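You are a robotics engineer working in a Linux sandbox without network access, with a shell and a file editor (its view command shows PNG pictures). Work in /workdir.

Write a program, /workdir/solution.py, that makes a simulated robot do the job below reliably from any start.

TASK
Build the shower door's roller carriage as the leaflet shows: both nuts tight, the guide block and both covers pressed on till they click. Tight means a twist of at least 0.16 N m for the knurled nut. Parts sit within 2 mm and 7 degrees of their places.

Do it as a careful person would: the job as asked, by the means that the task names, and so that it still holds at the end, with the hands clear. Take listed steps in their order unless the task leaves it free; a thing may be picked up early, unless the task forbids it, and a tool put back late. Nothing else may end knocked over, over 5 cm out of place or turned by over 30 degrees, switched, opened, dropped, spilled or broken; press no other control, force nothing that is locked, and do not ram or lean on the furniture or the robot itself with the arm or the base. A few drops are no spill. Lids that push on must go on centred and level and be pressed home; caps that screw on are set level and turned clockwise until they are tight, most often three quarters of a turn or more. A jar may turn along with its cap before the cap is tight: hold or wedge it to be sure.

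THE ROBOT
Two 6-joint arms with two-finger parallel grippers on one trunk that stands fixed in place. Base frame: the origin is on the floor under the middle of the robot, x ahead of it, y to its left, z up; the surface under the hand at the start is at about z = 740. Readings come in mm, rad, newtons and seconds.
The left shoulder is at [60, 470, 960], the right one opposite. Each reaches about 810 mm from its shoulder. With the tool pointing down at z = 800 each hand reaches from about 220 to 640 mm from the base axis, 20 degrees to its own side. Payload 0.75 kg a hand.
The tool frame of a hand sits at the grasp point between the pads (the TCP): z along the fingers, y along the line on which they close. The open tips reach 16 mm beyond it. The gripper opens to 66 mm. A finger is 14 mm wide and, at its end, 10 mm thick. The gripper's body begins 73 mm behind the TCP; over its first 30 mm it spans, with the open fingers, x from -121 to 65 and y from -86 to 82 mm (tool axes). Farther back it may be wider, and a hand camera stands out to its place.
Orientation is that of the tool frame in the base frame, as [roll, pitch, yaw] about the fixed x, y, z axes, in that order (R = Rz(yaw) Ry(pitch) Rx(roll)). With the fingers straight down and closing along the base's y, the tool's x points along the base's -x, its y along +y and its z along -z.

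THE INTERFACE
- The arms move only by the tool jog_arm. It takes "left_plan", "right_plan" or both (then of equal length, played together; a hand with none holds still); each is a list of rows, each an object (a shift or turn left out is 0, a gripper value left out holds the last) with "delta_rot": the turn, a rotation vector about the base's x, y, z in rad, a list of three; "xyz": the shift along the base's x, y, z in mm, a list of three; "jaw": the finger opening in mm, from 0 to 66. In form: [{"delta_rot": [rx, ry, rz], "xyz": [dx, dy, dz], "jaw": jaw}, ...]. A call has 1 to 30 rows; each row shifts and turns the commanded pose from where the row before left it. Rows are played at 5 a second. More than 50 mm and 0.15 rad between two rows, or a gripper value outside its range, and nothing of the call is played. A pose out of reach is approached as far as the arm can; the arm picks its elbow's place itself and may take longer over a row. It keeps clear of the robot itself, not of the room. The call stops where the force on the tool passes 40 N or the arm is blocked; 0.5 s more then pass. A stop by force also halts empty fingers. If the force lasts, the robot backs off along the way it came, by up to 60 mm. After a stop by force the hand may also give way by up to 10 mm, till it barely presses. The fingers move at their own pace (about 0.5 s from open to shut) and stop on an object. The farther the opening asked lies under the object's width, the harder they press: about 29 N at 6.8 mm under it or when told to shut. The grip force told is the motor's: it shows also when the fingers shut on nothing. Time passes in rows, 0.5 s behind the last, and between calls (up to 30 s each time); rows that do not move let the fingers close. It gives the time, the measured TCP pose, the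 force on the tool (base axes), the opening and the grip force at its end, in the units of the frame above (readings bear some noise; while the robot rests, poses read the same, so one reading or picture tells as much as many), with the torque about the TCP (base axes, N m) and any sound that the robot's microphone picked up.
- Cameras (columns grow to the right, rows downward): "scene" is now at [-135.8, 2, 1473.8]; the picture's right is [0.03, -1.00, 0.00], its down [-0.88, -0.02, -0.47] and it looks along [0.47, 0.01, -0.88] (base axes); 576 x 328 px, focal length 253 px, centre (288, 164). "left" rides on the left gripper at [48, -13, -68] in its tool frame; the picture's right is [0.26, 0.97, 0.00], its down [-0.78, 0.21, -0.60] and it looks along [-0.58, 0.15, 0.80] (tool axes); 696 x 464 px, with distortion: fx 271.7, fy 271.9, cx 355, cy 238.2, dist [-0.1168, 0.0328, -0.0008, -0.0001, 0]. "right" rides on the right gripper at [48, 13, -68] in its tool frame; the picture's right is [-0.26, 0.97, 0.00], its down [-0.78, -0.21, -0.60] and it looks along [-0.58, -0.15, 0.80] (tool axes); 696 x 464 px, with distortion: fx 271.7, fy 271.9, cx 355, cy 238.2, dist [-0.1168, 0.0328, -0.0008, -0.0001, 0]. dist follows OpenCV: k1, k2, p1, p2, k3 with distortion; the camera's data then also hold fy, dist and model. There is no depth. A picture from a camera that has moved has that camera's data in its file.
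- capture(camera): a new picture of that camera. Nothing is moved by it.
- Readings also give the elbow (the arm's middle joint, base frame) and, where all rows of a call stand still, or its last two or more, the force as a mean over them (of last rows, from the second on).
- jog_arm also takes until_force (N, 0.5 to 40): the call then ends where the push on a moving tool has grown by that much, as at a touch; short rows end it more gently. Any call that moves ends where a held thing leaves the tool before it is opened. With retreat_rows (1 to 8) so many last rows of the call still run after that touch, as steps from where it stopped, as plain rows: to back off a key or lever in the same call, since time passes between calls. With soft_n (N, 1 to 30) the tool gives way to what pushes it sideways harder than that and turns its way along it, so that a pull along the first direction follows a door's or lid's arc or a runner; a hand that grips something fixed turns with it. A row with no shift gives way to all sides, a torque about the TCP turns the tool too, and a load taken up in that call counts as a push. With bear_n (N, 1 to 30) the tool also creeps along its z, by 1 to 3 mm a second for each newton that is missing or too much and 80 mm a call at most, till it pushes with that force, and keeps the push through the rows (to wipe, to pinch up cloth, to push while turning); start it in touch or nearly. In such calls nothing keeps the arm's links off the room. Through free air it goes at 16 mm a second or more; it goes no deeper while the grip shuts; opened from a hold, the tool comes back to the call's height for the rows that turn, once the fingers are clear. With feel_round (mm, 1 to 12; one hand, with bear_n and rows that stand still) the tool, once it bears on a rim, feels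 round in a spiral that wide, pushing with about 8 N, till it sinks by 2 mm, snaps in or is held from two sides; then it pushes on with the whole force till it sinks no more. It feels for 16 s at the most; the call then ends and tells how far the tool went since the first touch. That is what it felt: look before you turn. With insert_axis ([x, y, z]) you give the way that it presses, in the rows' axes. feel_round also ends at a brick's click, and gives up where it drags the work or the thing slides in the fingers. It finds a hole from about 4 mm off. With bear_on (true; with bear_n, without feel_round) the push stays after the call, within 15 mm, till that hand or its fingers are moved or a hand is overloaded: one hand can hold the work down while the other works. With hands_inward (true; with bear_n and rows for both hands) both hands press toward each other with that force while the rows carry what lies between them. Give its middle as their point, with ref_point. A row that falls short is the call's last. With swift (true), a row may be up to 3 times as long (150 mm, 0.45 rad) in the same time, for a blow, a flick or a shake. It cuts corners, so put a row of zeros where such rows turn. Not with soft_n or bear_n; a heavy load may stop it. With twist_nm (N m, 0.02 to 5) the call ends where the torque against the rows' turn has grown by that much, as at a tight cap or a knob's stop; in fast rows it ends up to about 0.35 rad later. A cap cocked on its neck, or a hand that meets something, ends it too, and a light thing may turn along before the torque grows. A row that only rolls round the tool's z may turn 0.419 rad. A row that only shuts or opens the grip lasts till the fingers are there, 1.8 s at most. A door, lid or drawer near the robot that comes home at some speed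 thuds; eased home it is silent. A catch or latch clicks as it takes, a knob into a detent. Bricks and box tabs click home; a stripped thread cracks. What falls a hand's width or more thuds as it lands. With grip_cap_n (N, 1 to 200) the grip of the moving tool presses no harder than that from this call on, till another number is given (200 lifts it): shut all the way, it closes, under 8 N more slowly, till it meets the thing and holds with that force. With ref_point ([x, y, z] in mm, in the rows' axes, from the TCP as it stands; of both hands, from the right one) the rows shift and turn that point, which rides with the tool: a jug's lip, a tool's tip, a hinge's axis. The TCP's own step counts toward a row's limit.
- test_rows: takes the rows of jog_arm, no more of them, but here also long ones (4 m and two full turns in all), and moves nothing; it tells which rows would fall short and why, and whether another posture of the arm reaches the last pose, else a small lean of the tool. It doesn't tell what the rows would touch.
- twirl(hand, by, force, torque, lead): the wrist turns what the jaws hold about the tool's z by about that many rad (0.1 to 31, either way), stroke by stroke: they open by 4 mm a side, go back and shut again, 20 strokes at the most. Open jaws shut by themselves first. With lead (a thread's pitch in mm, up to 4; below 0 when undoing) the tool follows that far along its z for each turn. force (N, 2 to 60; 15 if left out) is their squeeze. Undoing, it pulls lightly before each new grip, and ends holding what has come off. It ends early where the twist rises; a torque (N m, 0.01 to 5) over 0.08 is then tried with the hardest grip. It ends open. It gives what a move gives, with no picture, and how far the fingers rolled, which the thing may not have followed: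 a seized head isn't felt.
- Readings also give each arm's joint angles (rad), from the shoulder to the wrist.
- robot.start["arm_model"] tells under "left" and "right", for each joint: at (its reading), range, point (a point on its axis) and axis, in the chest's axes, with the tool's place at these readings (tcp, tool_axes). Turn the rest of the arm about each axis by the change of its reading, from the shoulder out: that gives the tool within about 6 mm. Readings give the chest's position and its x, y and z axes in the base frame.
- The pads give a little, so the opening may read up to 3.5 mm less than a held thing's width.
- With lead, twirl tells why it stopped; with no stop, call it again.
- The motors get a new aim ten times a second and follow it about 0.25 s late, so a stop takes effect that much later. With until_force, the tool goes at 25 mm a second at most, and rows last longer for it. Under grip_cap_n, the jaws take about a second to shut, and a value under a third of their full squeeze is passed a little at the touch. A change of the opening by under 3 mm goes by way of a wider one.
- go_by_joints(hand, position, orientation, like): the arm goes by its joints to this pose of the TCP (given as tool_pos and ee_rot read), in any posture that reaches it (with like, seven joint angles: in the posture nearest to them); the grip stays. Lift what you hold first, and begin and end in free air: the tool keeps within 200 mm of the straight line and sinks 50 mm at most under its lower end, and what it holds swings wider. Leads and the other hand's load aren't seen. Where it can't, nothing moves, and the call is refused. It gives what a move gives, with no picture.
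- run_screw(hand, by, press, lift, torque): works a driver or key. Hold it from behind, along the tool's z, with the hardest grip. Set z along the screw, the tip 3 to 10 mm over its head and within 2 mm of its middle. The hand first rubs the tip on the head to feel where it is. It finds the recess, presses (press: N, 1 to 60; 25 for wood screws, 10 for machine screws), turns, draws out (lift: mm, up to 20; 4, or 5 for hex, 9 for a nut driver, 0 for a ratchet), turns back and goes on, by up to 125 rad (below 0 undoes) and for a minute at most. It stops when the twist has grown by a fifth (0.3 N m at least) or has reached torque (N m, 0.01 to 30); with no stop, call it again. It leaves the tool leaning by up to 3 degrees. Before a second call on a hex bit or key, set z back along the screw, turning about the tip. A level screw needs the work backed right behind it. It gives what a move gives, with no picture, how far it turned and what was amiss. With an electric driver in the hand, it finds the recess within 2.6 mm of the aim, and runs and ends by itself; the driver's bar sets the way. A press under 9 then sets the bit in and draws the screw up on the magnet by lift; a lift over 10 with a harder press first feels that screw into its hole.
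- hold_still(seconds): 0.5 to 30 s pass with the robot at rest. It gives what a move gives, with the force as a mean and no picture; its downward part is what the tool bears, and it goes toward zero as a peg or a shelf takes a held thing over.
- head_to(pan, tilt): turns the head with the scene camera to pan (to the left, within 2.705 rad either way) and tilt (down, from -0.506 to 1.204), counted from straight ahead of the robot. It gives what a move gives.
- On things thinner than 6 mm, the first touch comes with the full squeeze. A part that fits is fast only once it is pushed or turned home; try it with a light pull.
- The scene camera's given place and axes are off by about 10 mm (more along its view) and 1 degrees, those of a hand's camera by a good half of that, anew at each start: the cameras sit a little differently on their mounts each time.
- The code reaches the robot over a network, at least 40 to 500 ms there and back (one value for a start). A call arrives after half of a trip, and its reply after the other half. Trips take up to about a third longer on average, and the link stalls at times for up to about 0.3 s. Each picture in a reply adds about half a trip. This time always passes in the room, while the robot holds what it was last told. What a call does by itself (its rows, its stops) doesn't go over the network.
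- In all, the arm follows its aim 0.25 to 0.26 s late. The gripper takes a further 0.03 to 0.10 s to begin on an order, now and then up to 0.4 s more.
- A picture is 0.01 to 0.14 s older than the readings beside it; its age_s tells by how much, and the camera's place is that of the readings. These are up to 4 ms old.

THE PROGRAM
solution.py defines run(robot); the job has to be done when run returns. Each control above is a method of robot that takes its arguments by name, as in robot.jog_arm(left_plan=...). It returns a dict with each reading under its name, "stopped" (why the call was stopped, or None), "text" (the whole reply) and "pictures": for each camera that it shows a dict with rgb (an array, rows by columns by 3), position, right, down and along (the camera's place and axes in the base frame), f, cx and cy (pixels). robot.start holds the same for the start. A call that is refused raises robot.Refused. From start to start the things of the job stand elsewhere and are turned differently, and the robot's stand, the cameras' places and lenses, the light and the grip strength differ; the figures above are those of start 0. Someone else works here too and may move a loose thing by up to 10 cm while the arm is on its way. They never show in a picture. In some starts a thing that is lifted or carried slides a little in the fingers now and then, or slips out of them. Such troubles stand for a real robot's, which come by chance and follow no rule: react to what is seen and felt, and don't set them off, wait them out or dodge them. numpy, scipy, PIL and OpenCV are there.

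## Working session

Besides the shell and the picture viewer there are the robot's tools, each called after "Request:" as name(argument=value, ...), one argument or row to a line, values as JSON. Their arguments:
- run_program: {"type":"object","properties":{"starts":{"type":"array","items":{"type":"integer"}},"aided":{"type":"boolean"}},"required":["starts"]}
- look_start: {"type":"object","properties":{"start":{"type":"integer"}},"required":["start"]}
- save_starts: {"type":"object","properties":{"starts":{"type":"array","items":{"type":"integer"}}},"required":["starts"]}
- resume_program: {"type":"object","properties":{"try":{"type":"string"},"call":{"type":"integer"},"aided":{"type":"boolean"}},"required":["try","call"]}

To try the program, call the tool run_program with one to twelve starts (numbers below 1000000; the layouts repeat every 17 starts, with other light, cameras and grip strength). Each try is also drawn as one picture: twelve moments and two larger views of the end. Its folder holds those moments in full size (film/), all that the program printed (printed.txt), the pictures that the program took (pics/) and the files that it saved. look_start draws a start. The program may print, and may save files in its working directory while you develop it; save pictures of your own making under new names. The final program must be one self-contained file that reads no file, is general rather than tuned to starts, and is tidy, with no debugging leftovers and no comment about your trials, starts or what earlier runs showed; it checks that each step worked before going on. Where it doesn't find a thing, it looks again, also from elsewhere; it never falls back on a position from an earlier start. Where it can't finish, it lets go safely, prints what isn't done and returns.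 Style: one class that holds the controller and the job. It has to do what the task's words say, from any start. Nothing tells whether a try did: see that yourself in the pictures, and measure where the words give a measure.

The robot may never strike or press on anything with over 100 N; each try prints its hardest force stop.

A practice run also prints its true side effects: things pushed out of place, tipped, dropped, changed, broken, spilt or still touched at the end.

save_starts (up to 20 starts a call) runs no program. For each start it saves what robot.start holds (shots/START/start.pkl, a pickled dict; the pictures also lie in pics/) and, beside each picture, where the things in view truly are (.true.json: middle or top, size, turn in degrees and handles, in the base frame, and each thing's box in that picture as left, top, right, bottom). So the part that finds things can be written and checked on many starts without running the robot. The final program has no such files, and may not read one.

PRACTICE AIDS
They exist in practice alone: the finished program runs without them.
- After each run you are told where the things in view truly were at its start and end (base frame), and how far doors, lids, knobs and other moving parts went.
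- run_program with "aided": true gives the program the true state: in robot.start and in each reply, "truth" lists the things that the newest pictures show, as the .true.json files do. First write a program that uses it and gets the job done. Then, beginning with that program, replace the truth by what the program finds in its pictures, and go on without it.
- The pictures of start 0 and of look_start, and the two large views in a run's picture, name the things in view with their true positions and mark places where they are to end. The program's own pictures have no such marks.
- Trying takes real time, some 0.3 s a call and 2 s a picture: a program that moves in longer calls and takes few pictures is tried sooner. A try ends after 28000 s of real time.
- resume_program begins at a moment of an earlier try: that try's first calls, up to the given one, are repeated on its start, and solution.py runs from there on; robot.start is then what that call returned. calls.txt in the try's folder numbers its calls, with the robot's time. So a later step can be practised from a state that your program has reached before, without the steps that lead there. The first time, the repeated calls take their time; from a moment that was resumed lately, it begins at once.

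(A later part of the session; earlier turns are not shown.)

```bash
cd /workdir/dev; cat p2_vision.py
```

```text
# ---------------------------------------------------------------- pictures

def project(view, points):
    local = (np.asarray(points) - view.pose[:3, 3]) @ view.pose[:3, :3]
    depth = np.maximum(local[..., 2], 1.0)
    x, y = local[..., 0] / depth, local[..., 1] / depth
    k1, k2, p1, p2, k3 = view.dist
    r = x * x + y * y
    gain = 1 + r * (k1 + r * (k2 + r * k3))
    bent = np.stack([x * gain + 2 * p1 * x * y + p2 * (r + 2 * x * x),
                     y * gain + p1 * (r + 2 * y * y) + 2 * p2 * x * y], -1)
    return np.clip(bent * view.focal + view.centre, -5000.0, 5000.0)


def sample(image, pixels):
    grid = np.asarray(pixels, np.float32)
    rows = grid.reshape(-1, grid.shape[-2], 2)
    values = cv2.remap(image, rows[..., 0], rows[..., 1], cv2.INTER_LINEAR)
    return values.reshape(grid.shape[:-1] + image.shape[2:])


def shows(view, points):
    """Which points lie in the picture and not behind the fingers or what they hold."""
    return sample(view.free, project(view, points)) > 0.99


def mask_out(view, corners):
    """Marks the convex body with these corners as hiding what lies behind it."""
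    share = np.linspace(0.0, 1.0, 5)[:, None, None, None]
    points = (corners[:, None] * share + corners[None] * (1 - share)).reshape(-1, 3)
    cv2.fillConvexPoly(view.free, cv2.convexHull(np.round(project(view, points)).astype(np.int32)), 0.0)


def finger_points(points, opening, side):
    return (points + (0.0, opening / 2, 0.0)) * (1, side, 1)


@lru_cache
def hand_points(opening):
    """Points all over the fingers and the hand's body, in the tool frame."""
    share = np.linspace(0.0, 0.5, 4)[:, None, None, None]
    finger = np.vstack([(hull[:, None] * share + hull[None] * (1 - share)).reshape(-1, 3)
                        for hull in FINGER_HULLS + (FINGER_END,)])
    finger = np.unique(finger.round(), axis=0)
    return np.vstack([finger_points(finger, opening, -1), finger_points(finger, opening, 1), BODY])


def line(start, end, count, margin=0.12):
    """Points on a straight edge, each row a position and a tangent."""
    start, run = np.array(start, float), np.subtract(end, start)
    share = np.linspace(margin, 1 - margin, count)[:, None]
    return np.hstack([start + share * run, np.tile(run / np.linalg.norm(run), (count, 1))])


def circle(middle, radius, height, count=None):
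    angle = np.linspace(0, 2 * np.pi, count or int(12 + 1.5 * radius), endpoint=False)
    c, s = np.cos(angle), np.sin(angle)
    return np.column_stack([middle[0] + radius * c, middle[1] + radius * s, height + 0 * c,
                            -s, c, 0 * c])


def wall(middle, radius, low, high, eye):
    """The two outlines of an upright cylinder as seen from eye."""
    to_eye = eye[:2] - middle
    spread = np.arccos(min(1.0, radius / np.linalg.norm(to_eye)))
    feet = [middle + radius * rot_z(heading(to_eye) + side * spread)[:2, 0] for side in (-1, 1)]
    count = int(2 + (high - low) / 4)
    return np.vstack([line((*foot, low), (*foot, high), count) for foot in feet])


def rectangle(middle, half_x, half_y, height, spacing):
    corners = np.array([(-1, -1), (1, -1), (1, 1), (-1, 1), (-1, -1)]) * (half_x, half_y) + middle
    lengths = np.linalg.norm(np.diff(corners, axis=0), axis=1)
    return np.vstack([line((*a, height), (*b, height), int(2 + length / spacing), min(0.25, 2.5 / length))
                      for a, b, length in zip(corners, corners[1:], lengths)])


def square_walls(middle, half, low, high, eye):
    """The two outlines of an upright square post as seen from eye, and its near foot."""
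    corners = np.array([(-1, -1), (1, -1), (1, 1), (-1, 1)]) * half + middle
    bearing = wrap(heading((corners - eye[:2]).T) - heading(middle - eye[:2]))
    edges = [line((*corners[i], low), (*corners[i], high), int(2 + (high - low) / 4))
             for i in (bearing.argmin(), bearing.argmax())]
    edges += [line((*a, low), (*b, low), int(2 + half / 2)) for a, b in zip(corners, np.roll(corners, 1, 0))
              if (eye[:2] - (a + b) / 2) @ (a + b - 2 * middle) > 0]
    return np.vstack(edges)


def unhidden(edges, solids, eye):
    """Drops the edge points that upright cylinders (middle, radius, from, to) hide from eye."""
    ray = eye - edges[:, :3]
    keep = np.ones(len(edges), bool)
    for middle, radius, low, high in solids:
        first, last = np.sort((np.array([[low + 0.3], [high - 0.3]]) - edges[:, 2]) / (ray[:, 2] + 1e-9), axis=0)
        first = np.maximum(first, 0.0)
        off = edges[:, :2] - middle
        nearest = -(off * ray[:, :2]).sum(1) / ((ray[:, :2] ** 2).sum(1) + 1e-9)
        nearest = np.minimum(np.maximum(nearest, first), last)
        keep &= (last < first) | (np.linalg.norm(off + nearest[:, None] * ray[:, :2], axis=1) > radius - 0.3)
    return edges[keep]


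def part_shape(kind, eye, middle=(0.0, 0.0), foot=0.0):
    """The edges and the solids of a part."""
    part, middle = PARTS[kind], np.array(middle)
    top = foot + part.height
    if kind == "block":
        edges = [rectangle(middle, part.radius - 0.3, part.radius - 0.3, top - 0.3, 3.0),
                 square_walls(middle, part.radius - 0.3, foot + 0.3, top, eye)]
        return edges, [(middle, part.radius, foot, top - 0.5)]
    edges = [circle(middle, radius, foot + height) for radius, height in part.circles]
    edges += [wall(middle, radius, foot + low, foot + high, eye) for radius, low, high in part.walls]
    top = foot + part.circles[0][1]
    if kind == "wheel":
        return edges, [(middle, part.radius, foot, top - 4.0)]
    return edges, [(middle, part.radius, foot, top)]


def block_edges(eye):
    """The edges of the block and of its socket that show from eye, wherever that is."""
    block = PARTS["block"]
    half, middle = np.array([block.radius, block.radius, block.height / 2]) - 0.3, block.height / 2 * UP
    edges = [rectangle(np.zeros(2), 4.6, 4.6, 0.0, 2.0)] if eye[2] < 0.0 else []
    for along, sides in product(np.eye(3), product((-1, 1), repeat=2)):
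        out = np.insert(np.array(sides, float), along.argmax(), 0.0)
        if np.any(out * (eye - middle) > half):
            edges.append(line(middle + (out - along) * half, middle + (out + along) * half, 9))
    return np.vstack(edges)


def round_edges(kind, eye):
    """The edges of a round part that show from eye, wherever that is."""
    (drums, circles), middle = UNDERSIDES[kind], np.zeros(2)
    circles = circles + PARTS[kind].circles[1:2 if kind == "ring" else None]
    circles += [(radius, height) for radius, *ends in drums for height in ends]
    edges = [circle(middle, *each) for each in circles] + [wall(middle, *drum, eye) for drum in drums]
    return unhidden(np.vstack(edges), [(middle, *drum) for drum in drums], eye)


def part_outline(posture):
    kind = upright_kind(posture)

    def outline(eye):
        if posture == kind:
            edges, solids = part_shape(kind, eye)
            return unhidden(np.vstack(edges), solids, eye)
        lie = PARTS[posture].lie
        eye = apply(np.linalg.inv(lie), eye)
        edges = block_edges(eye) if kind == "block" else round_edges(kind, eye)
        return np.hstack([apply(lie, edges[:, :3]), edges[:, 3:] @ lie[:3, :3].T])
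    return outline


def peg_outline(eye):
    return np.vstack([rectangle(np.array(PEG), 2.65, 2.65, PEG_TOP, 4.0),
                      square_walls(np.array(PEG), 3.87, PLATE_TOP, PEG_TOP - 2.0, eye)])


def plate_outline(fitted=(), peg=True):
    """The outline of the plate with the fitted parts, given as (kind, middle, foot)."""
    def outline(eye):
        edges = [rectangle(np.zeros(2), PLATE_HALF[0] - 1.3, PLATE_HALF[1] - 1.3, PLATE_TOP, 6.0)]
        edges += [peg_outline(eye)] if peg else []
        solids = []
        for axle in np.array(AXLES):
            edges += [wall(axle, 4.75, PLATE_TOP, SHANK_TOP, eye), circle(axle, 4.75, PLATE_TOP),
                      circle(axle, 4.75, SHANK_TOP), wall(axle, 3.75, SHANK_TOP + 4.0, AXLE_TOP, eye),
                      circle(axle, 2.8, AXLE_TOP)]
            solids += [(axle, 4.75, PLATE_TOP, SHANK_TOP), (axle, 3.75, SHANK_TOP, AXLE_TOP)]
        for kind, middle, foot in fitted:
            more_edges, more_solids = part_shape(kind, eye, middle, foot)
            edges, solids = edges + more_edges, solids + more_solids
        return unhidden(np.vstack(edges), solids, eye)
    return outline


def finger_outline(opening):
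    pieces = []
    for side in (-1, 1):
        corners = finger_points(FINGER_EDGES, opening, side)
        for start, end, count in zip(corners, corners[1:], (14, 8, 20)):
            pieces.append(line(start, end, count) * (1, 1, 1, -side, -side, -side))
    return np.vstack(pieces)


def edge_normals(view, points, tangents):
    pixels = project(view, points)
    along = project(view, points + 0.05 * tangents) - pixels
    along /= np.linalg.norm(along, axis=1, keepdims=True) + 1e-12
    return pixels, along[:, ::-1] * (1, -1)


def find_edges(view, pixels, normals, span, rising=False):
    """Offset along each normal of the strongest edge within span pixels, and its strength."""
    steps = np.arange(-span - 0.5, span + 0.51, 0.5)
    across = pixels[:, None] + normals[:, None] * steps[:, None]
    along = normals[:, None, ::-1] * (-1, 1)
    profile = sum(sample(view.image, across + k * along) for k in (-1, 0, 1)) / 3
    slope, steps = profile[:, 2:] - profile[:, :-2], steps[1:-1]
    slope = slope.mean(-1) if rising else np.linalg.norm(slope, axis=-1)
    peak = np.argmax(slope * (1 - 0.4 * (steps / span) ** 2), axis=1)
    inner = np.clip(peak, 1, len(steps) - 2)
    a, b, c = (slope[np.arange(len(peak)), inner + k] for k in (-1, 0, 1))
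    offset = steps[inner] + 0.5 * np.clip(0.5 * (a - c) / np.minimum(a - 2 * b + c, -1e-6), -1, 1)
    return offset, np.where(peak == inner, b, 0.0)


def fit_outline(view, outline, guess, doubt, spans=(4, 2.5, 1.5, 1.5), start=None, rising=False):
    """Fits a thing's pose to the edges in a picture, given a guess and its six standard errors.

    Gives the pose, what the picture tells about it (information matrix), the share of the
    outline that is in view, and the share of that which lies on an edge.
    """
    pose = guess if start is None else start
    prior = np.diag(1 / np.square(doubt))
    for span in spans:
        edges = outline(apply(np.linalg.inv(pose), view.pose[:3, 3]))
        seen = shows(view, apply(pose, edges[:, :3]))
        if seen.sum() < 8:
            return SimpleNamespace(pose=pose, information=np.zeros((6, 6)), seen=0.0, match=0.0)
        local = edges[seen, :3]
        pixels, normals = edge_normals(view, apply(pose, local), edges[seen, 3:] @ pose[:3, :3].T)
        offset, strength = find_edges(view, pixels, normals, span, rising)
        found = pixels + normals * offset[:, None]
        trust = np.clip((strength - 4.0) / 8.0, 0.0, 1.0) / 0.4 ** 2
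        for scale in (span / 2, span / 3, span / 4):
            points = apply(pose, local)
            pixels = project(view, points)
            miss = ((found - pixels) * normals).sum(1)
            slope = np.column_stack([((project(view, points + 0.01 * axis) - pixels) * normals).sum(1)
                                     for axis in np.eye(3)]) / 0.01
            slope = np.hstack([slope, np.cross(points - pose[:3, 3], slope)])
            weighted = slope.T * trust / (1 + (miss / scale) ** 2)
            information = weighted @ slope
            pull = weighted @ miss - prior @ difference(pose, guess)
            pose = nudged(pose, np.linalg.solve(information + prior, pull))
    match = np.mean((np.abs(miss) < 0.9) & (strength > 8.0))
    return SimpleNamespace(pose=pose, information=information, seen=seen.mean(), match=match)


def shift_scores(view, edges, pose, shifts, rising=False):
    """For each shift of a thing, how strong the edges are that its outline then lies on."""
    points = apply(pose, edges[:, :3])
    _, normals = edge_normals(view, points, edges[:, 3:] @ pose[:3, :3].T)
    soft = cv2.GaussianBlur(np.sqrt(view.image), (0, 0), 1.5 if rising else 0.8)
    normals *= 3.0 if rising else 1.2
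    scores = []
    for batch in np.array_split(shifts, 1 + len(shifts) // 4000):
        pixels = project(view, points + batch[:, None])
        step = sample(soft, pixels + normals) - sample(soft, pixels - normals)
        step = step.mean(-1) if rising else np.linalg.norm(step, axis=-1)
        free = sample(view.free, pixels) > 0.99
        scores.append((np.clip(step, -3.0, 3.0) * free).sum(1) / (free.sum(1) + 0.2 * len(points)))
    return np.concatenate(scores)


def grid(*axes):
    return np.stack(np.meshgrid(*axes, indexing="ij"), -1)


def top_view(view, height, step, radius=330.0):
    """The table around the camera as seen from straight above: colours, what shows, places."""
    axes = [np.arange(max(low, min(at, high) - radius), min(high, max(at, low) + radius), step)
            for (low, high), at in zip(WORK_AREA, view.pose[:2, 3])]
    places = grid(*axes, [TABLE + height])[:, :, 0]
    pixels = project(view, places)
    near = np.linalg.norm(places[..., :2] - view.pose[:2, 3], axis=-1) < radius
    return sample(view.image, pixels), near & (sample(view.free, pixels) > 0.99), places


def warmth(colours):
    return np.log((colours[..., 0] + 6.0) / (colours[..., 2] + 6.0))


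def wood_colour(view):
    """The typical colour of the table top in this picture."""
    colours = view.image[view.free > 0.99][::7]
    return np.median(colours[warmth(colours) >= np.percentile(warmth(colours), 50)], axis=0)


def find_plate(view):
    """Rough poses of the plate, up to half a turn: the best grey rectangles on the wood."""
    step = 2.5
    colours, valid, places = top_view(view, PLATE_TOP, step)
    grey = np.clip((warmth(view.wood) - warmth(colours) - 0.1) / 0.2, 0.0, 1.0)
    lit = colours.mean(-1) > 0.35 * view.wood.mean()
    plate_like = ((grey * lit - 0.4) * valid).astype(np.float32)
    wood_like = ((0.4 - np.maximum(grey, ~lit)) * valid).astype(np.float32)
    spots = grid(*[np.arange(-46, 47) * step] * 2)
    yaws, scores = np.arange(0.0, np.pi, 0.1), []
    for yaw in yaws:
        outside = (np.abs(spots @ rot_z(yaw)[:2, :2]) - PLATE_HALF).max(-1)
        body, rim = outside < 0, (outside > 2) & (outside < 16)
        scores.append(sum(cv2.filter2D(image, -1, np.float32(area / area.sum()), borderType=cv2.BORDER_CONSTANT)
                          for image, area in ((plate_like, body), (wood_like, rim))))
    chosen = np.argmax(scores, axis=0)
    return [pose_of((*places[index][:2], TABLE), rot_z(yaws[chosen[index]]))
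            for index in peaks(np.max(scores, axis=0), 0.3, 21)[:3]]


def roundness(colours, valid, radii):
    """For each radius, a map of how well a circle around each pixel lies on edges."""
    soft = cv2.GaussianBlur(colours, (0, 0), 0.7)
    gx, gy = cv2.Sobel(soft, -1, 0, 1) / 8, cv2.Sobel(soft, -1, 1, 0) / 8
    weight = cv2.erode(np.float32(valid), np.ones((5, 5))) / ((gx * gx + gy * gy).sum(-1) + 6.0 ** 2)
    straight, diagonal = (gx * gx - gy * gy).sum(-1) * weight, 2 * (gx * gy).sum(-1) * weight
    maps = {}
    for radius in radii:
        x, y = np.moveaxis(grid(*[np.arange(-int(radius) - 4, int(radius) + 5)] * 2), -1, 0)
        out = np.hypot(x, y) + 1e-9
        band = np.exp(-0.5 * (out - radius) ** 2)
        band /= band.sum() * out ** 2
        maps[radius] = (cv2.filter2D(straight, -1, np.float32(band * (x * x - y * y)))
                        + cv2.filter2D(diagonal, -1, np.float32(band * 2 * x * y)))
    return maps


def peaks(score, least, apart):
    """Indices of the local maxima above least, best first."""
    highest = cv2.dilate(score, np.ones((apart, apart)))
    found = np.argwhere((score >= highest) & (score > least))
    return [tuple(i) for i in found[np.argsort(-score[tuple(found.T)])]]


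def tint(view, pose, inner, outer, height):
    """Lightness, warmth and redness of a level ring on a thing, relative to the wood."""
    points = apply(pose, np.vstack([circle((0, 0), radius, height, 24)[:, :3]
                                    for radius in np.linspace(inner, outer, 3)]))
    seen = shows(view, points)
    if seen.sum() < 10:
        return np.full(3, np.nan)
    r, g, b = np.log((sample(view.image, project(view, points[seen])) + 6.0) / (view.wood + 6.0)).T
    return np.median([(r + g + b) / 3, r - b, r - g], axis=1)


def looks_like(view, kind, pose):
    """Whether the colours on the top of a thing at this pose are those of this kind of part."""
    part = PARTS[kind]
    light, warm, red = tint(view, pose, *part.band, part.height)
    core_light, core_warm, core_red = tint(view, pose, *part.core, part.height)
    if kind == "nut":
        return (core_light < min(-0.4, light - 0.35) and core_warm > 0.1
                and not looks_like(view, "bearing", pose))
    return {"block": warm < -0.45 and red < -0.3,
            "ring": light < -0.15 and warm < 0.2 and red > -0.3,
            "bearing": red > core_red + 0.09 and core_light > -0.6,
            "wheel": light > 0.05 and warm < -0.15 and core_light < light - 0.25,
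            "cover": max(warm, core_warm) < -0.12 and red > -0.3}[kind]


def on_wood(view, pose, radius):
    light, warm, red = tint(view, pose, radius + 10.0, radius + 20.0, 0.0)
    return -1.0 < light < 0.45 and abs(warm) < 0.25 and abs(red) < 0.15


def best_shift(view, outline, guesses, reach):
    """The one of these poses, shifted by up to reach, at which an outline best lies on edges."""
    steps = np.arange(-reach, reach + 0.1, 0.8)
    shifts = grid(steps, steps, [0.0]).reshape(-1, 3)
    scores = np.array([shift_scores(view, outline(apply(np.linalg.inv(guess), view.pose[:3, 3])), guess, shifts)
                       for guess in guesses])
    guess, shift = np.unravel_index(scores.argmax(), scores.shape)
    return nudged(guesses[guess], shifts[shift])


def height_on_post(view, kind, post):
    """How high a part's foot is on the post that stands at this pose; None if it does not show there."""
    outline, heights = part_outline(kind), np.arange(PARTS[kind].seat - 4.0, AXLE_TOP + 4.0, 0.4)
    edges = outline(apply(np.linalg.inv(raised(post, heights[0])), view.pose[:3, 3]))
    scores = shift_scores(view, edges, post, heights[:, None] * UP)
    doubt = (0.3, 0.3, 2.0, 0.002, 0.002, 0.002)
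    fit = fit_outline(view, outline, raised(post, heights[scores.argmax()]), doubt, (2.5, 2, 1.5))
    return fit.pose[2, 3] - post[2, 3] if fit.seen > 0.5 and fit.match > 0.53 and scores.max() > 1.2 else None


def fit_part(view, kind, guess, reach, sink=1.0):
    """Fits an upright part that stands up to reach from the guess."""
    outline = part_outline(kind)
    guess = best_shift(view, outline, [guess], reach)
    doubt = (3.0, 3.0, sink, 0.002, 0.002, 0.15 if PARTS[kind].sides else 0.002)
    return fit_outline(view, outline, guess, doubt, spans=(2.5, 2, 1.5, 1.5))


def find_parts(view):
    """The loose parts in a picture, best first, each as a fit with its kind."""
    height = 14.0
    colours, valid, places = top_view(view, height, 1.0)
    maps = roundness(colours, valid, {PARTS[kind].circles[0][0] for kind in STEPS if PARTS[kind].circles})
    relative = np.log((colours + 6.0) / (view.wood + 6.0))
    teal = np.float32(valid & (relative[..., 0] - relative[..., 1] < -0.3))
    eye, found = view.pose[:3, 3], []
    for kind in STEPS:
        part = PARTS[kind]
        score = maps[part.circles[0][0]] if part.circles else cv2.GaussianBlur(teal, (0, 0), 8.0)
        for index in peaks(score, 0.2, 21)[:8]:
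            top = eye + (places[index] - eye) * (eye[2] - TABLE - part.height) / (eye[2] - TABLE - height)
            yaws, reach = ([0.0], 3.2) if part.circles else (np.arange(6) * np.pi / 12, 12.0)
            fit = max((fit_part(view, kind, pose_of((*top[:2], TABLE), rot_z(yaw)), reach) for yaw in yaws),
                      key=lambda fit: fit.match)
            if (fit.seen > 0.7 and fit.match > 0.5 and looks_like(view, kind, fit.pose)
                    and on_wood(view, fit.pose, part.radius)):
                fit.kind = kind
                found.append(fit)
    found.sort(key=lambda fit: -fit.match - 0.02 * PARTS[fit.kind].radius)
    return [fit for i, fit in enumerate(found)
            if all(distance(fit.pose, better.pose) > 22.0 for better in found[:i])]
```

```bash
cd /workdir/dev; sed -n 1,530p p3_job.py
```

```text
class Unfinished(Exception):
    """A step that could not be done."""


class CarriageBuilder:
    """Drives both arms and builds the carriage."""

    def __init__(self, robot):
        self.robot = robot
        self.arms = [SimpleNamespace(hand=hand, mount=drawn_mount(hand), model=np.zeros(15),
                                     sag=SAG.copy(), adrift=True, held=None) for hand in HANDS]
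        self.clicked = False
        self.take_readings(robot.start)
        for arm in self.arms:
            arm.command = arm.read
        self.plate = None
        self.front = None
        self.last_seen = None
        self.loose = []
        self.fitted = []
        self.sightings = []

    # ------------------------------------------------------------ the arms' model

    def take_readings(self, reply):
        self.reply = reply
        heard = str(reply.get("heard"))
        self.clicked = (self.clicked or "snap" in heard or "click" in heard) and "pop" not in heard
        for arm in self.arms:
            axes = Rotation.from_euler("xyz", reply[f"{arm.hand}_ee_rot"]).as_matrix()
            arm.read = pose_of(reply[f"{arm.hand}_tool_pos"], axes)
            arm.q = inverse(arm.hand, arm.read)
            arm.opening = reply[f"{arm.hand}_width"]
            arm.twist = reply[f"{arm.hand}_moment"][2]

    def tool(self, arm, q=None, model=None):
        """The true pose of the tool at these joint readings."""
        q, model = arm.q if q is None else q, arm.model if model is None else model
        return nudged(forward(arm.hand, q + model[:6]), model[6:9])

    def tip(self, arm):
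        """Where the held part's foot is, or else the TCP."""
        return (self.tool(arm) @ arm.held.pose if arm.held else self.tool(arm))[:3, 3]

    def camera(self, arm, q, model=None):
        model = arm.model if model is None else model
        return self.tool(arm, q, model) @ nudged(np.eye(4), model[9:]) @ arm.mount

    def joints(self, arm, pose):
        """The joint readings at which the tool truly has this pose."""
        return inverse(arm.hand, nudged(pose, -arm.model[6:9])) - arm.model[:6]

    def reaches(self, arm, pose):
        q = self.joints(arm, pose)
        stretch = np.linalg.norm(wrist_of(arm.hand, nudged(pose, -arm.model[6:9])))
        return (240.0 < stretch < REACH - 3.0 and q[1] < 1.15 and q[2] > 0.4 and abs(q[3]) < 1.2
                and 0.3 < q[4] < 2.1 and abs(q[5]) < 2.8)

    def within_reach(self, arm, pose):
        """The pose, drawn level towards the shoulder as far as the arm needs."""
        wrist = wrist_of(arm.hand, nudged(pose, -arm.model[6:9]))
        out = np.hypot(*wrist[:2])
        room = np.clip(out, 200.0, np.sqrt(REACH ** 2 - wrist[2] ** 2))
        return nudged(pose, np.r_[wrist[:2] * (room / out - 1), 0.0])

    def outward(self, arm, pose):
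        return heading(pose[:3, 3] - SHOULDER[arm.hand])

    def load(self, arm, force):
        """What the joints' commands must gain for the tool to push down with this force."""
        return force * jacobian(arm.hand, arm.q + arm.model[:6])[2] * -1e-3 / STIFFNESS

    # ------------------------------------------------------------ moving

    def commanded(self, arm):
        return inverse(arm.hand, arm.command)

    def play(self, arm, commands, jaw=None, rest=3, most_turn=0.145):
        """Sends the arm through these commanded joint angles and lets it rest for some rows.

        Tells whether it was stopped on the way.
        """
        rows = []
        for command in commands + commands[-1:] * rest:
            pose = forward(arm.hand, command)
            step = difference(pose, arm.command)
            count = int(max(np.linalg.norm(step[:3]) / 48.0, np.linalg.norm(step[3:]) / most_turn)) + 1
            rows += [{"xyz": list(step[:3] / count), "delta_rot": list(step[3:] / count)}] * count
            arm.command = pose
        if jaw is not None:
            rows = [dict(row, jaw=float(np.clip(jaw, 0.0, OPEN))) for row in rows]
        for first in range(0, len(rows), 30):
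            self.take_readings(self.robot.jog_arm(**{f"{arm.hand}_plan": rows[first:first + 30]}))
            if self.reply["stopped"] or "out of reach" in self.reply["text"]:
                arm.command, arm.adrift = arm.read, True
                self.anchor(arm)
                return True
        return False

    def anchor(self, arm):
        """Sets the command to where the arm is, if it is not known exactly."""
        if arm.adrift:
            pose, angles = arm.read, self.reply[f"{arm.hand}_joint angles"]
            try:
                self.take_readings(self.robot.go_by_joints(
                    hand=arm.hand, position=list(pose[:3, 3]), like=angles,
                    orientation=list(Rotation.from_matrix(pose[:3, :3]).as_euler("xyz"))))
            except self.robot.Refused:
                return
            arm.command, arm.adrift = pose, False

    def follow(self, arm, poses, jaw=None, pace=40.0, free=True):
        """Moves the tool along straight lines, leading each joint by what its friction takes.

        Tells whether it was stopped on the way.
        """
        command, at, commands = self.commanded(arm), arm.q, []
        start, origin = self.tool(arm), arm.q
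        run = np.zeros(6)
        for pose in poses:
            goal = self.joints(arm, pose)
            step = difference(pose, start)
            count = int(max(np.linalg.norm(step[:3]) / pace, np.abs(goal - origin).max() / 0.12,
                            np.linalg.norm(step[3:]) / 0.12)) + 1
            for share in np.arange(1, count + 1) / count:
                axes = self.tool(arm, origin + share * (goal - origin))[:3, :3]
                q = self.joints(arm, pose_of(start[:3, 3] + share * step[:3], axes))
                moving = np.abs(q - at) > JOINT_STEP
                if not commands:
                    commands.append(np.where(moving, self.edge_of_slip(arm, q > at), command))
                run = np.where(moving, np.where(run * (q - at) > 0, run, 0.0) + q - at, run)
                command = np.where(moving, q + arm.sag + np.sign(q - at) * FRICTION, command)
                at = np.where(moving, q, at)
                commands.append(command)
            start, origin = pose, goal
        stopped = self.play(arm, commands, jaw)
        if free and not stopped:
            arm.sag += 0.5 * np.where(np.abs(run) > 0.015, np.clip(at - arm.q, -0.03, 0.03), 0.0)
        return stopped

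    def edge_of_slip(self, arm, rising):
        """The commands at which the joints are just about to turn up or down."""
        command, rest = self.commanded(arm), arm.q + arm.sag
        return np.where(rising, np.maximum(command, rest + 0.75 * FRICTION),
                        np.minimum(command, rest - 0.75 * FRICTION))

    def ease(self, arm, points, force=0.0):
        """Moves the tip through these nearby points by the shoulder and the wrist alone,
        and then pushes down."""
        used = [1, 3, 4]
        slope = jacobian(arm.hand, arm.q + arm.model[:6])
        slope = slope[:3] + np.cross(slope[3:].T, self.tip(arm) - self.tool(arm)[:3, 3]).T
        at, lead, commands = arm.q, np.zeros(6), []
        for point in points:
            q = arm.q.copy()
            q[used] += np.linalg.solve(slope[:, used], point - self.tip(arm))
            moving = np.abs(q - at) > JOINT_STEP
            lead, at = np.where(moving, np.sign(q - at) * FRICTION, lead), np.where(moving, q, at)
            commands.append(at + arm.sag + lead)
        if force:
            commands += [commands[-1] + self.load(arm, share * force) for share in (0.0, 0.33, 0.67, 1.0)]
        self.play(arm, commands)
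        if not force:
            arm.sag += 0.3 * np.clip(at - arm.q, -0.008, 0.008)

    def settle(self, arm, point, sideways, upright):
        """Corrects until the tip is this near to the point, sideways and in height."""
        for _ in range(4):
            off = self.tip(arm) - point
            if np.hypot(*off[:2]) < sideways and abs(off[2]) < upright:
                return
            self.ease(arm, [point + off[2] * UP if abs(off[2]) < upright else point])

    def press(self, arm, tool, force):
        """Pushes down with this force towards a tool pose just below."""
        lead = np.clip(self.load(arm, 1.0) * STIFFNESS / 0.1, -1.0, 1.0) * FRICTION
        start, end = self.commanded(arm), self.joints(arm, tool) + arm.sag + lead + self.load(arm, force)
        count = int(np.abs(end - start).max() / 0.012) + 1
        self.play(arm, [start + (end - start) * share for share in np.arange(1, count + 1) / count])

    def roll(self, arm, angles, pace):
        """Turns the last joint through these angles, counted from where it is commanded."""
        command = self.commanded(arm)
        self.play(arm, [command + angle * np.eye(6)[5] for angle in angles], rest=2, most_turn=pace)

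    def set_jaw(self, arm, opening):
        self.play(arm, [self.commanded(arm)], opening, rest=2)

    def travel(self, arm, pose, height, jaw=None):
        """Goes up to this height of the TCP, across, and down to the pose."""
        for other in self.arms:
            if other is not arm:
                self.park(other)
        self.anchor(arm)
        for _ in range(3):
            here, held = self.tool(arm), arm.held
            if min(here[0, 3], pose[0, 3]) < SLAB_FRONT + 65.0:
                height = max(height, SLAB_TOP + 36.0)
            way = [self.within_reach(arm, raised(end, height - end[2, 3]))
                   for end in (here, pose) if end[2, 3] < height - 3.0]
            stopped = self.follow(arm, way + [self.within_reach(arm, pose)], jaw, 20.0 if held else 40.0)
            if not stopped or distance(self.tool(arm), pose) < 25.0 or held and not self.holds(arm):
                return
            height += 25.0

    def park(self, arm):
        rest = pose_of((340.0, np.sign(SHOULDER[arm.hand][1]) * 420.0, 1000.0), pointing_down(0.0))
        for _ in range(3):
            here = self.tool(arm)
            if distance(here, rest) < 40.0 and here[2, 3] > 960.0:
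                return
            self.anchor(arm)
            self.follow(arm, [self.within_reach(arm, raised(here, max(0.0, 880.0 - here[2, 3]))), rest])

    # ------------------------------------------------------------ seeing

    def look(self, arm):
        picture = self.robot.capture(camera=arm.hand)["pictures"][arm.hand]
        view = SimpleNamespace(
            arm=arm, q=arm.q, opening=arm.opening, image=np.float32(picture["rgb"]), dist=picture["dist"],
            focal=np.array([picture["f"], picture["fy"]]), centre=np.array([picture["cx"], picture["cy"]]))
        self.prepare(view)
        if arm.held:
            self.measure_held(view)
        return view

    def prepare(self, view):
        """Gives a view its pose, masks the fingers in it and evens out its brightness."""
        view.pose = view.arm.mount
        view.free = np.pad(np.ones(np.array(view.image.shape[:2]) - 6, np.float32), 3)
        for hull in FINGER_HULLS:
            for side in (-1, 1):
                mask_out(view, finger_points(hull, view.opening, side))
        view.pose = self.camera(view.arm, view.q)
        wood = wood_colour(view)
        view.image, view.wood = view.image * (150.0 / wood.mean()), wood * (150.0 / wood.mean())
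        return view

    def measure_mount(self, arm, views):
        """Finds where the camera truly sits on the hand from the fingers' edges."""
        doubt = np.array([6.0, 6.0, 6.0, 0.008, 0.008, 0.008])
        bare = [SimpleNamespace(**{**vars(view), "pose": arm.mount, "free": np.ones_like(view.free)})
                for view in views]
        steps = np.arange(-18.0, 18.1, 1.5)
        shifts = grid(steps, steps, steps).reshape(-1, 3)
        scores = sum(shift_scores(view, finger_outline(view.opening), np.eye(4), shifts, True)
                     for view in bare)
        start = pose_of(shifts[scores.argmax()])
        information, pull = np.diag(doubt ** -2.0), np.zeros(6)
        for view in bare:
            fit = fit_outline(view, lambda eye: finger_outline(view.opening), np.eye(4), doubt,
                              (6, 4, 2, 2), start, rising=True)
            if fit.match > 0.5:
                information += fit.information
                pull += fit.information @ difference(fit.pose, np.eye(4))
        arm.mount = np.linalg.inv(nudged(np.eye(4), np.linalg.solve(information, pull))) @ arm.mount

    def measure_held(self, view):
        """Measures how the part sits in the fingers and masks it in the view."""
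        held, tool = view.arm.held, self.tool(view.arm, view.q)
        local = SimpleNamespace(**{**vars(view), "pose": np.linalg.inv(tool) @ view.pose})
        outline, guess = part_outline(held.kind), held.pose
        steps = np.arange(-4.0, 4.1, 0.5)
        shifts = grid(steps, [-0.5, 0.0, 0.5], steps).reshape(-1, 3)
        scores = shift_scores(local, outline(apply(np.linalg.inv(guess), local.pose[:3, 3])), guess, shifts)
        start = nudged(guess, shifts[np.argmax(scores * (1 - 0.01 * np.linalg.norm(shifts, axis=1)))])
        fit = fit_outline(local, outline, guess, (2.0, 0.5, 0.1, 0.005, 0.005, 0.02), (4, 3, 2, 2), start)
        if fit.match > 0.4:
            held.pose = fit.pose
        rims = [circle((0, 0), extent(held.kind) + 1.5, z, 12)[:, :3] for z in (-1.0, PARTS[held.kind].height)]
        mask_out(view, apply(tool @ held.pose, np.vstack(rims)))
        return fit

    def view_of(self, arm, target, yaw, lean, away):
        """Goes where the camera sees the target above the fingertips, and looks.

        The yaw is counted from the way the arm reaches out.
        """
        axes = pointing_down(self.outward(arm, target) + yaw, lean)
        seen = apply(pose_of(rotation=axes) @ arm.mount, away * np.array([0.0, -0.34, 0.94]))
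        self.travel(arm, pose_of(target[:3, 3] - seen, axes), 850.0, None if arm.held else OPEN)
        return self.look(arm)

    def sweep(self, arm, spots, yaw=0.0, height=930.0):
        """Views of this arm's half of the table."""
        side = np.sign(SHOULDER[arm.hand][1])
        for i, (x, y, lean) in enumerate(spots):
            pose = pose_of((x, side * y, height), pointing_down(side * yaw, lean))
            self.travel(arm, pose, min(height, 880.0), jaw=(OPEN, 25.0, OPEN)[min(i, 2)])
            yield self.look(arm)

    def nearest_arm(self, pose):
        return min(self.arms, key=lambda arm: distance(pose_of(SHOULDER[arm.hand]), pose))

    def plate_outline(self, rough=False):
        fitted = [(part.kind, part.place, part.foot) for part in self.fitted]
        return plate_outline(fitted, peg=not rough and not fitted)

    def fit_plate(self, view, guess, rough=False):
        """The plate near the guess, or None. Rough allows for a poor model of the arm."""
        doubt = (10.0, 10.0, 10.0, 0.06, 0.06, 0.1) if rough else (3.0, 3.0, 0.7, 0.003, 0.003, 0.05)
        fit = fit_outline(view, self.plate_outline(rough), guess, doubt, (8, 6, 4, 2.5, 2, 2))
        return fit if fit.seen > (0.3 if rough else 0.12) and fit.match > 0.42 else None

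    def spot_plate(self, view, axle=None):
        """Measures the plate near its known place, or turned about an axle; gives its pose as seen, or None."""
        known = self.plate.pose
        turned = [known @ pose_of(rotation=rot_z(yaw)) for yaw in np.arange(-4, 5) * 0.025]
        guesses = [known, best_shift(view, self.plate_outline(), turned, 9.6)]
        if axle:
            pivot = pose_of((*axle, 0.0))
            turned = [guesses[1] @ pivot @ pose_of(rotation=rot_z(yaw)) @ np.linalg.inv(pivot)
                      for yaw in np.arange(-70, 10) * 0.02]
            guesses.append(best_shift(view, self.plate_outline(), turned, 1.6))
        fits = [fit for fit in (self.fit_plate(view, guess) for guess in guesses) if fit]
        if not fits:
            return None
        pose = max(fits, key=lambda fit: fit.match).pose
        self.plate.pose = level(pose)
        return pose

    def search_plate(self, view, rough):
        """The plate anywhere in the view, turned the way in which its peg shows best."""
        mark = part_outline("block") if self.fitted else peg_outline
        spot = pose_of((*PEG, PLATE_TOP)) if self.fitted else np.eye(4)
        for guess in find_plate(view):
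            ways = [guess, guess @ pose_of(rotation=rot_z(np.pi))]
            fits = [fit for fit in (self.fit_plate(view, way, rough) for way in ways) if fit]
            if fits:
                fit = max(fits, key=lambda fit: fit.match)
                ways = [fit.pose, fit.pose @ pose_of(rotation=rot_z(np.pi))]
                matches = [fit_outline(view, mark, way @ spot, [0.3] * 3 + [0.001] * 3, (1.5,)).match
                           for way in ways]
                fit.pose, fit.sure = ways[np.argmax(matches)], abs(matches[0] - matches[1])
                return fit
        return None

    def recover_plate(self, arm):
        """Looks round for the plate when it is not where it was."""
        for yaw, away in ((0.0, 240.0), (0.9, 240.0), (-0.9, 240.0), (0.4, 300.0), (-0.4, 300.0), (1.7, 200.0)):
            view = self.view_of(arm, self.plate.pose, yaw, 0.0, away)
            fit = self.search_plate(view, rough=False)
            if fit and fit.seen > 0.5 and fit.sure > 0.15:
                self.plate.pose = level(fit.pose)
                return
            if self.spot_plate(view) is not None:
                return
        raise Unfinished("the plate was not found again")

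    def spot_part(self, view, part, reach):
        """Measures a part near its known place; tells whether it is there."""
        if part.kind == "plate":
            found = self.spot_plate(view) is not None
            part.pose = self.on_plate(part.place, 0.0)
            return found
        fit = fit_part(view, part.kind, part.pose, reach, sink=0.03)
        if fit.seen < 0.45 or fit.match < 0.36:
            return False
        part.pose = level(fit.pose, part.pose[2, 3])
        return bool(part.place) or part.kind not in STEPS or fit.match > 0.75 or looks_like(view, part.kind, fit.pose)

    def note_parts(self, view):
        """Adds the parts that show in a view to the list of loose parts; gives (fit, part) pairs."""
        noted = []
        for fit in find_parts(view):
            if self.off_plate(fit.pose[:3, 3]) < 12.0:
                continue
            part = next((part for part in self.loose
                         if part.kind == fit.kind and distance(part.pose, fit.pose) < 25.0), None)
            if part is None:
                part = SimpleNamespace(kind=fit.kind, place=None, evidence=0.0)
                self.loose.append(part)
            if part.evidence == 0.0:
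                part.pose = level(fit.pose)
            away = np.linalg.norm(fit.pose[:3, 3] - view.pose[:3, 3])
            part.evidence += (fit.match - 0.4) * min(1.25, 250.0 / away)
            noted.append((fit, part))
        return noted

    def found(self, kinds=PARTS):
        """The loose parts of these kinds that have been seen well, the surest first."""
        parts = sorted((part for part in self.loose if part.evidence > FOUND), key=lambda part: -part.evidence)
        return [part for i, part in enumerate(parts) if part.kind in kinds
                and all(distance(part.pose, surer.pose) > 18.0 for surer in parts[:i])]

    def search_views(self):
        """Views around where a part was last seen, and then of the whole table from several sides."""
        if self.last_seen is not None:
            near, self.last_seen = self.last_seen, None
            for yaw, away in ((0.0, 230.0), (1.0, 230.0), (-1.0, 230.0), (2.0, 200.0), (-2.0, 200.0)):
                yield self.view_of(self.nearest_arm(near), near, yaw, 0.0, away)
        for yaw, height in ((-0.7, 900.0), (0.6, 900.0), (-1.5, 880.0)):
            for arm in self.arms:
                yield from self.sweep(arm, SURVEY, yaw, height)

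    def search_parts(self, kind, count):
        """Looks round until so many loose parts of this kind are known."""
        views = self.search_views()
        while len(self.found([kind])) < count:
            view = next(views, None)
            if view is None:
                raise Unfinished(f"a {kind} was not found")
            self.note_parts(view)

    # ------------------------------------------------------------ calibration and survey

    def add_sighting(self, view, fit, thing):
        """Keeps a fit, in the camera's own axes, for the calibration."""
        information = fit.information.copy()
        if thing.kind != "plate":
            information[3:], information[:, 3:] = 0.0, 0.0
        ray = fit.pose[:3, 3] - view.pose[:3, 3]
        floor = np.diag([0.7, 0.7, 0.7, 0.018, 0.018, 0.004] if thing.kind == "plate" else [0.3] * 6) ** 2
        floor[:3, :3] += np.outer(ray, ray) * (0.003 if thing.kind == "plate" else 0.02) ** 2
        information = information @ np.linalg.inv(np.eye(6) + floor @ information)
        axes = np.kron(np.eye(2), view.pose[:3, :3])
        self.sightings.append(SimpleNamespace(
            arm=view.arm, q=view.q, thing=thing, pose=np.linalg.inv(view.pose) @ fit.pose,
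            information=axes.T @ information @ axes))

    def calibrate(self):
        """Fits both arms' models and the things' places to all sightings."""
        things = list({id(seen.thing): seen.thing for seen in self.sightings}.values())
        column = {id(arm): 15 * i for i, arm in enumerate(self.arms)}
        column.update({id(thing): 30 + 3 * i for i, thing in enumerate(things)})
        prior = np.r_[MODEL_DOUBT, MODEL_DOUBT, np.tile((100.0, 100.0, 1.0), len(things))] ** -2.0
        for scale in (40.0, 15.0, 6.0, 3.0, 3.0, 3.0):
            normal = np.diag(prior)
            pull = -prior * np.r_[self.arms[0].model, self.arms[1].model, np.zeros(3 * len(things))]
            for seen in self.sightings:
                arm, first = seen.arm, column[id(seen.thing)]
                camera = self.camera(arm, seen.q)
                pose = camera @ seen.pose
                slope = np.zeros((6, len(prior)))
                for i, step in enumerate(1e-3 * np.diag(MODEL_DOUBT)):
                    moved = self.camera(arm, seen.q, arm.model + step) @ seen.pose
                    slope[:, column[id(arm)] + i] = difference(moved, pose) / step[i]
                slope[(0, 1, 5), (first, first + 1, first + 2)] = -1.0
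                miss = difference(seen.thing.pose, pose)
                miss[5] = wrap(miss[5], np.pi)
                axes = np.kron(np.eye(2), camera[:3, :3])
                weight = axes @ seen.information @ axes.T
                seen.miss = np.sqrt(abs(miss @ weight @ miss))
                weight /= 1 + (seen.miss / scale) ** 2
                normal += slope.T @ weight @ slope
                pull += slope.T @ weight @ miss
            step = np.linalg.solve(normal, pull)
            for arm in self.arms:
                arm.model = arm.model + step[column[id(arm)]:][:15]
            for thing in things:
                x, y, yaw = step[column[id(thing)]:][:3]
                thing.pose = nudged(thing.pose, (x, y, 0.0, 0.0, 0.0, yaw))

    def study_plate(self, arm):
        """Looks at the plate from several sides, which shows how the arm's readings are off."""
        views, count = [], 0
        for yaw, lean, away in ((-1.7, 0.0, 220.0), (-0.9, 0.0, 190.0), (-0.3, -0.25, 200.0),
                                (0.3, 0.25, 200.0), (0.9, 0.0, 190.0), (1.7, 0.0, 220.0),
                                (0.5, 0.0, 260.0), (-0.5, 0.1, 260.0)):
            views.append(self.view_of(arm, self.plate.pose, yaw, lean, away))
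            fit = self.search_plate(views[-1], rough=True)
            if fit and distance(fit.pose, self.plate.pose) < 70.0:
                self.plate.votes += fit.sure * np.sign(fit.pose[:3, 0] @ self.plate.pose[:3, 0])
                self.add_sighting(views[-1], fit, self.plate)
                self.calibrate()
                count += 1
            if count >= 5 and len(views) >= 6:
                break
        return views

    def survey(self):
        """Calibrates the cameras and the arms, and finds the plate and the parts."""
        views = []
        for arm in self.arms:
            own = list(self.sweep(arm, SURVEY))
            self.measure_mount(arm, own)
            views += [self.prepare(view) for view in own]
        fits = [fit for fit in (self.search_plate(view, rough=True) for view in views) if fit]
        if not fits:
            fits = islice(filter(None, (self.search_plate(view, rough=True) for view in self.search_views())), 1)
        fit = max(fits, key=lambda fit: fit.seen * fit.match, default=None)
        if fit is None:
            raise Unfinished("the plate was not found")
        self.plate = SimpleNamespace(kind="plate", pose=level(fit.pose), votes=0.0)
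        near_views = [view for arm in self.arms[::-1] for view in self.study_plate(arm)]
        if self.plate.votes < 0:
            self.plate.pose = self.plate.pose @ pose_of(rotation=rot_z(np.pi))
        self.map_parts(views, near_views)
        nearest = min(part.pose[0, 3] for part in self.loose + [self.plate]
                      if part is self.plate or part.evidence > 0.5)
        self.front = max(nearest + 10.0, SLAB_FRONT + 90.0)

    def map_parts(self, views, near_views):
        """Finds the parts in the views, and calibrates on them too."""
        for view in views:
            view.pose = self.camera(view.arm, view.q)
            for fit, part in self.note_parts(view):
                self.add_sighting(view, fit, part)
        self.calibrate()
        for reach in (8.0, 3.2):
            self.sightings = [seen for seen in self.sightings if seen.thing is self.plate]
            for view in views + near_views:
                view.pose = self.camera(view.arm, view.q)
                for part in self.found():
                    if distance(part.pose, view.pose) < 260.0:
                        fit = fit_part(view, part.kind, part.pose, reach, sink=3.0)
                        if fit.seen > 0.7 and fit.match > 0.55 and looks_like(view, part.kind, fit.pose):
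                            self.add_sighting(view, fit, part)
            self.calibrate()

    # ------------------------------------------------------------ planning

    def on_plate(self, place, height):
        return self.plate.pose @ pose_of((*place, height))

    def off_plate(self, points, plate=None):
        """How far these points lie outside the plate, seen from above."""
        local = apply(np.linalg.inv(self.plate.pose if plate is None else plate), points)
        return (np.abs(local[..., :2]) - PLATE_HALF).max(-1)

    def open_places(self, kind):
        done = [part.place for part in self.fitted if part.kind == kind and part.home]
        return [place for place in places_for(kind) if place not in done]

    def obstacles(self, ignore):
        """What stands on the table besides this part, as rows of x, y, radius and top height."""
        posts = [(place, 5.0, AXLE_TOP) for place in AXLES] + [(PEG, 6.0, PEG_TOP)]
        posts += [(part.place, extent(part.kind), part.foot + PARTS[part.kind].height) for part in self.fitted]
```

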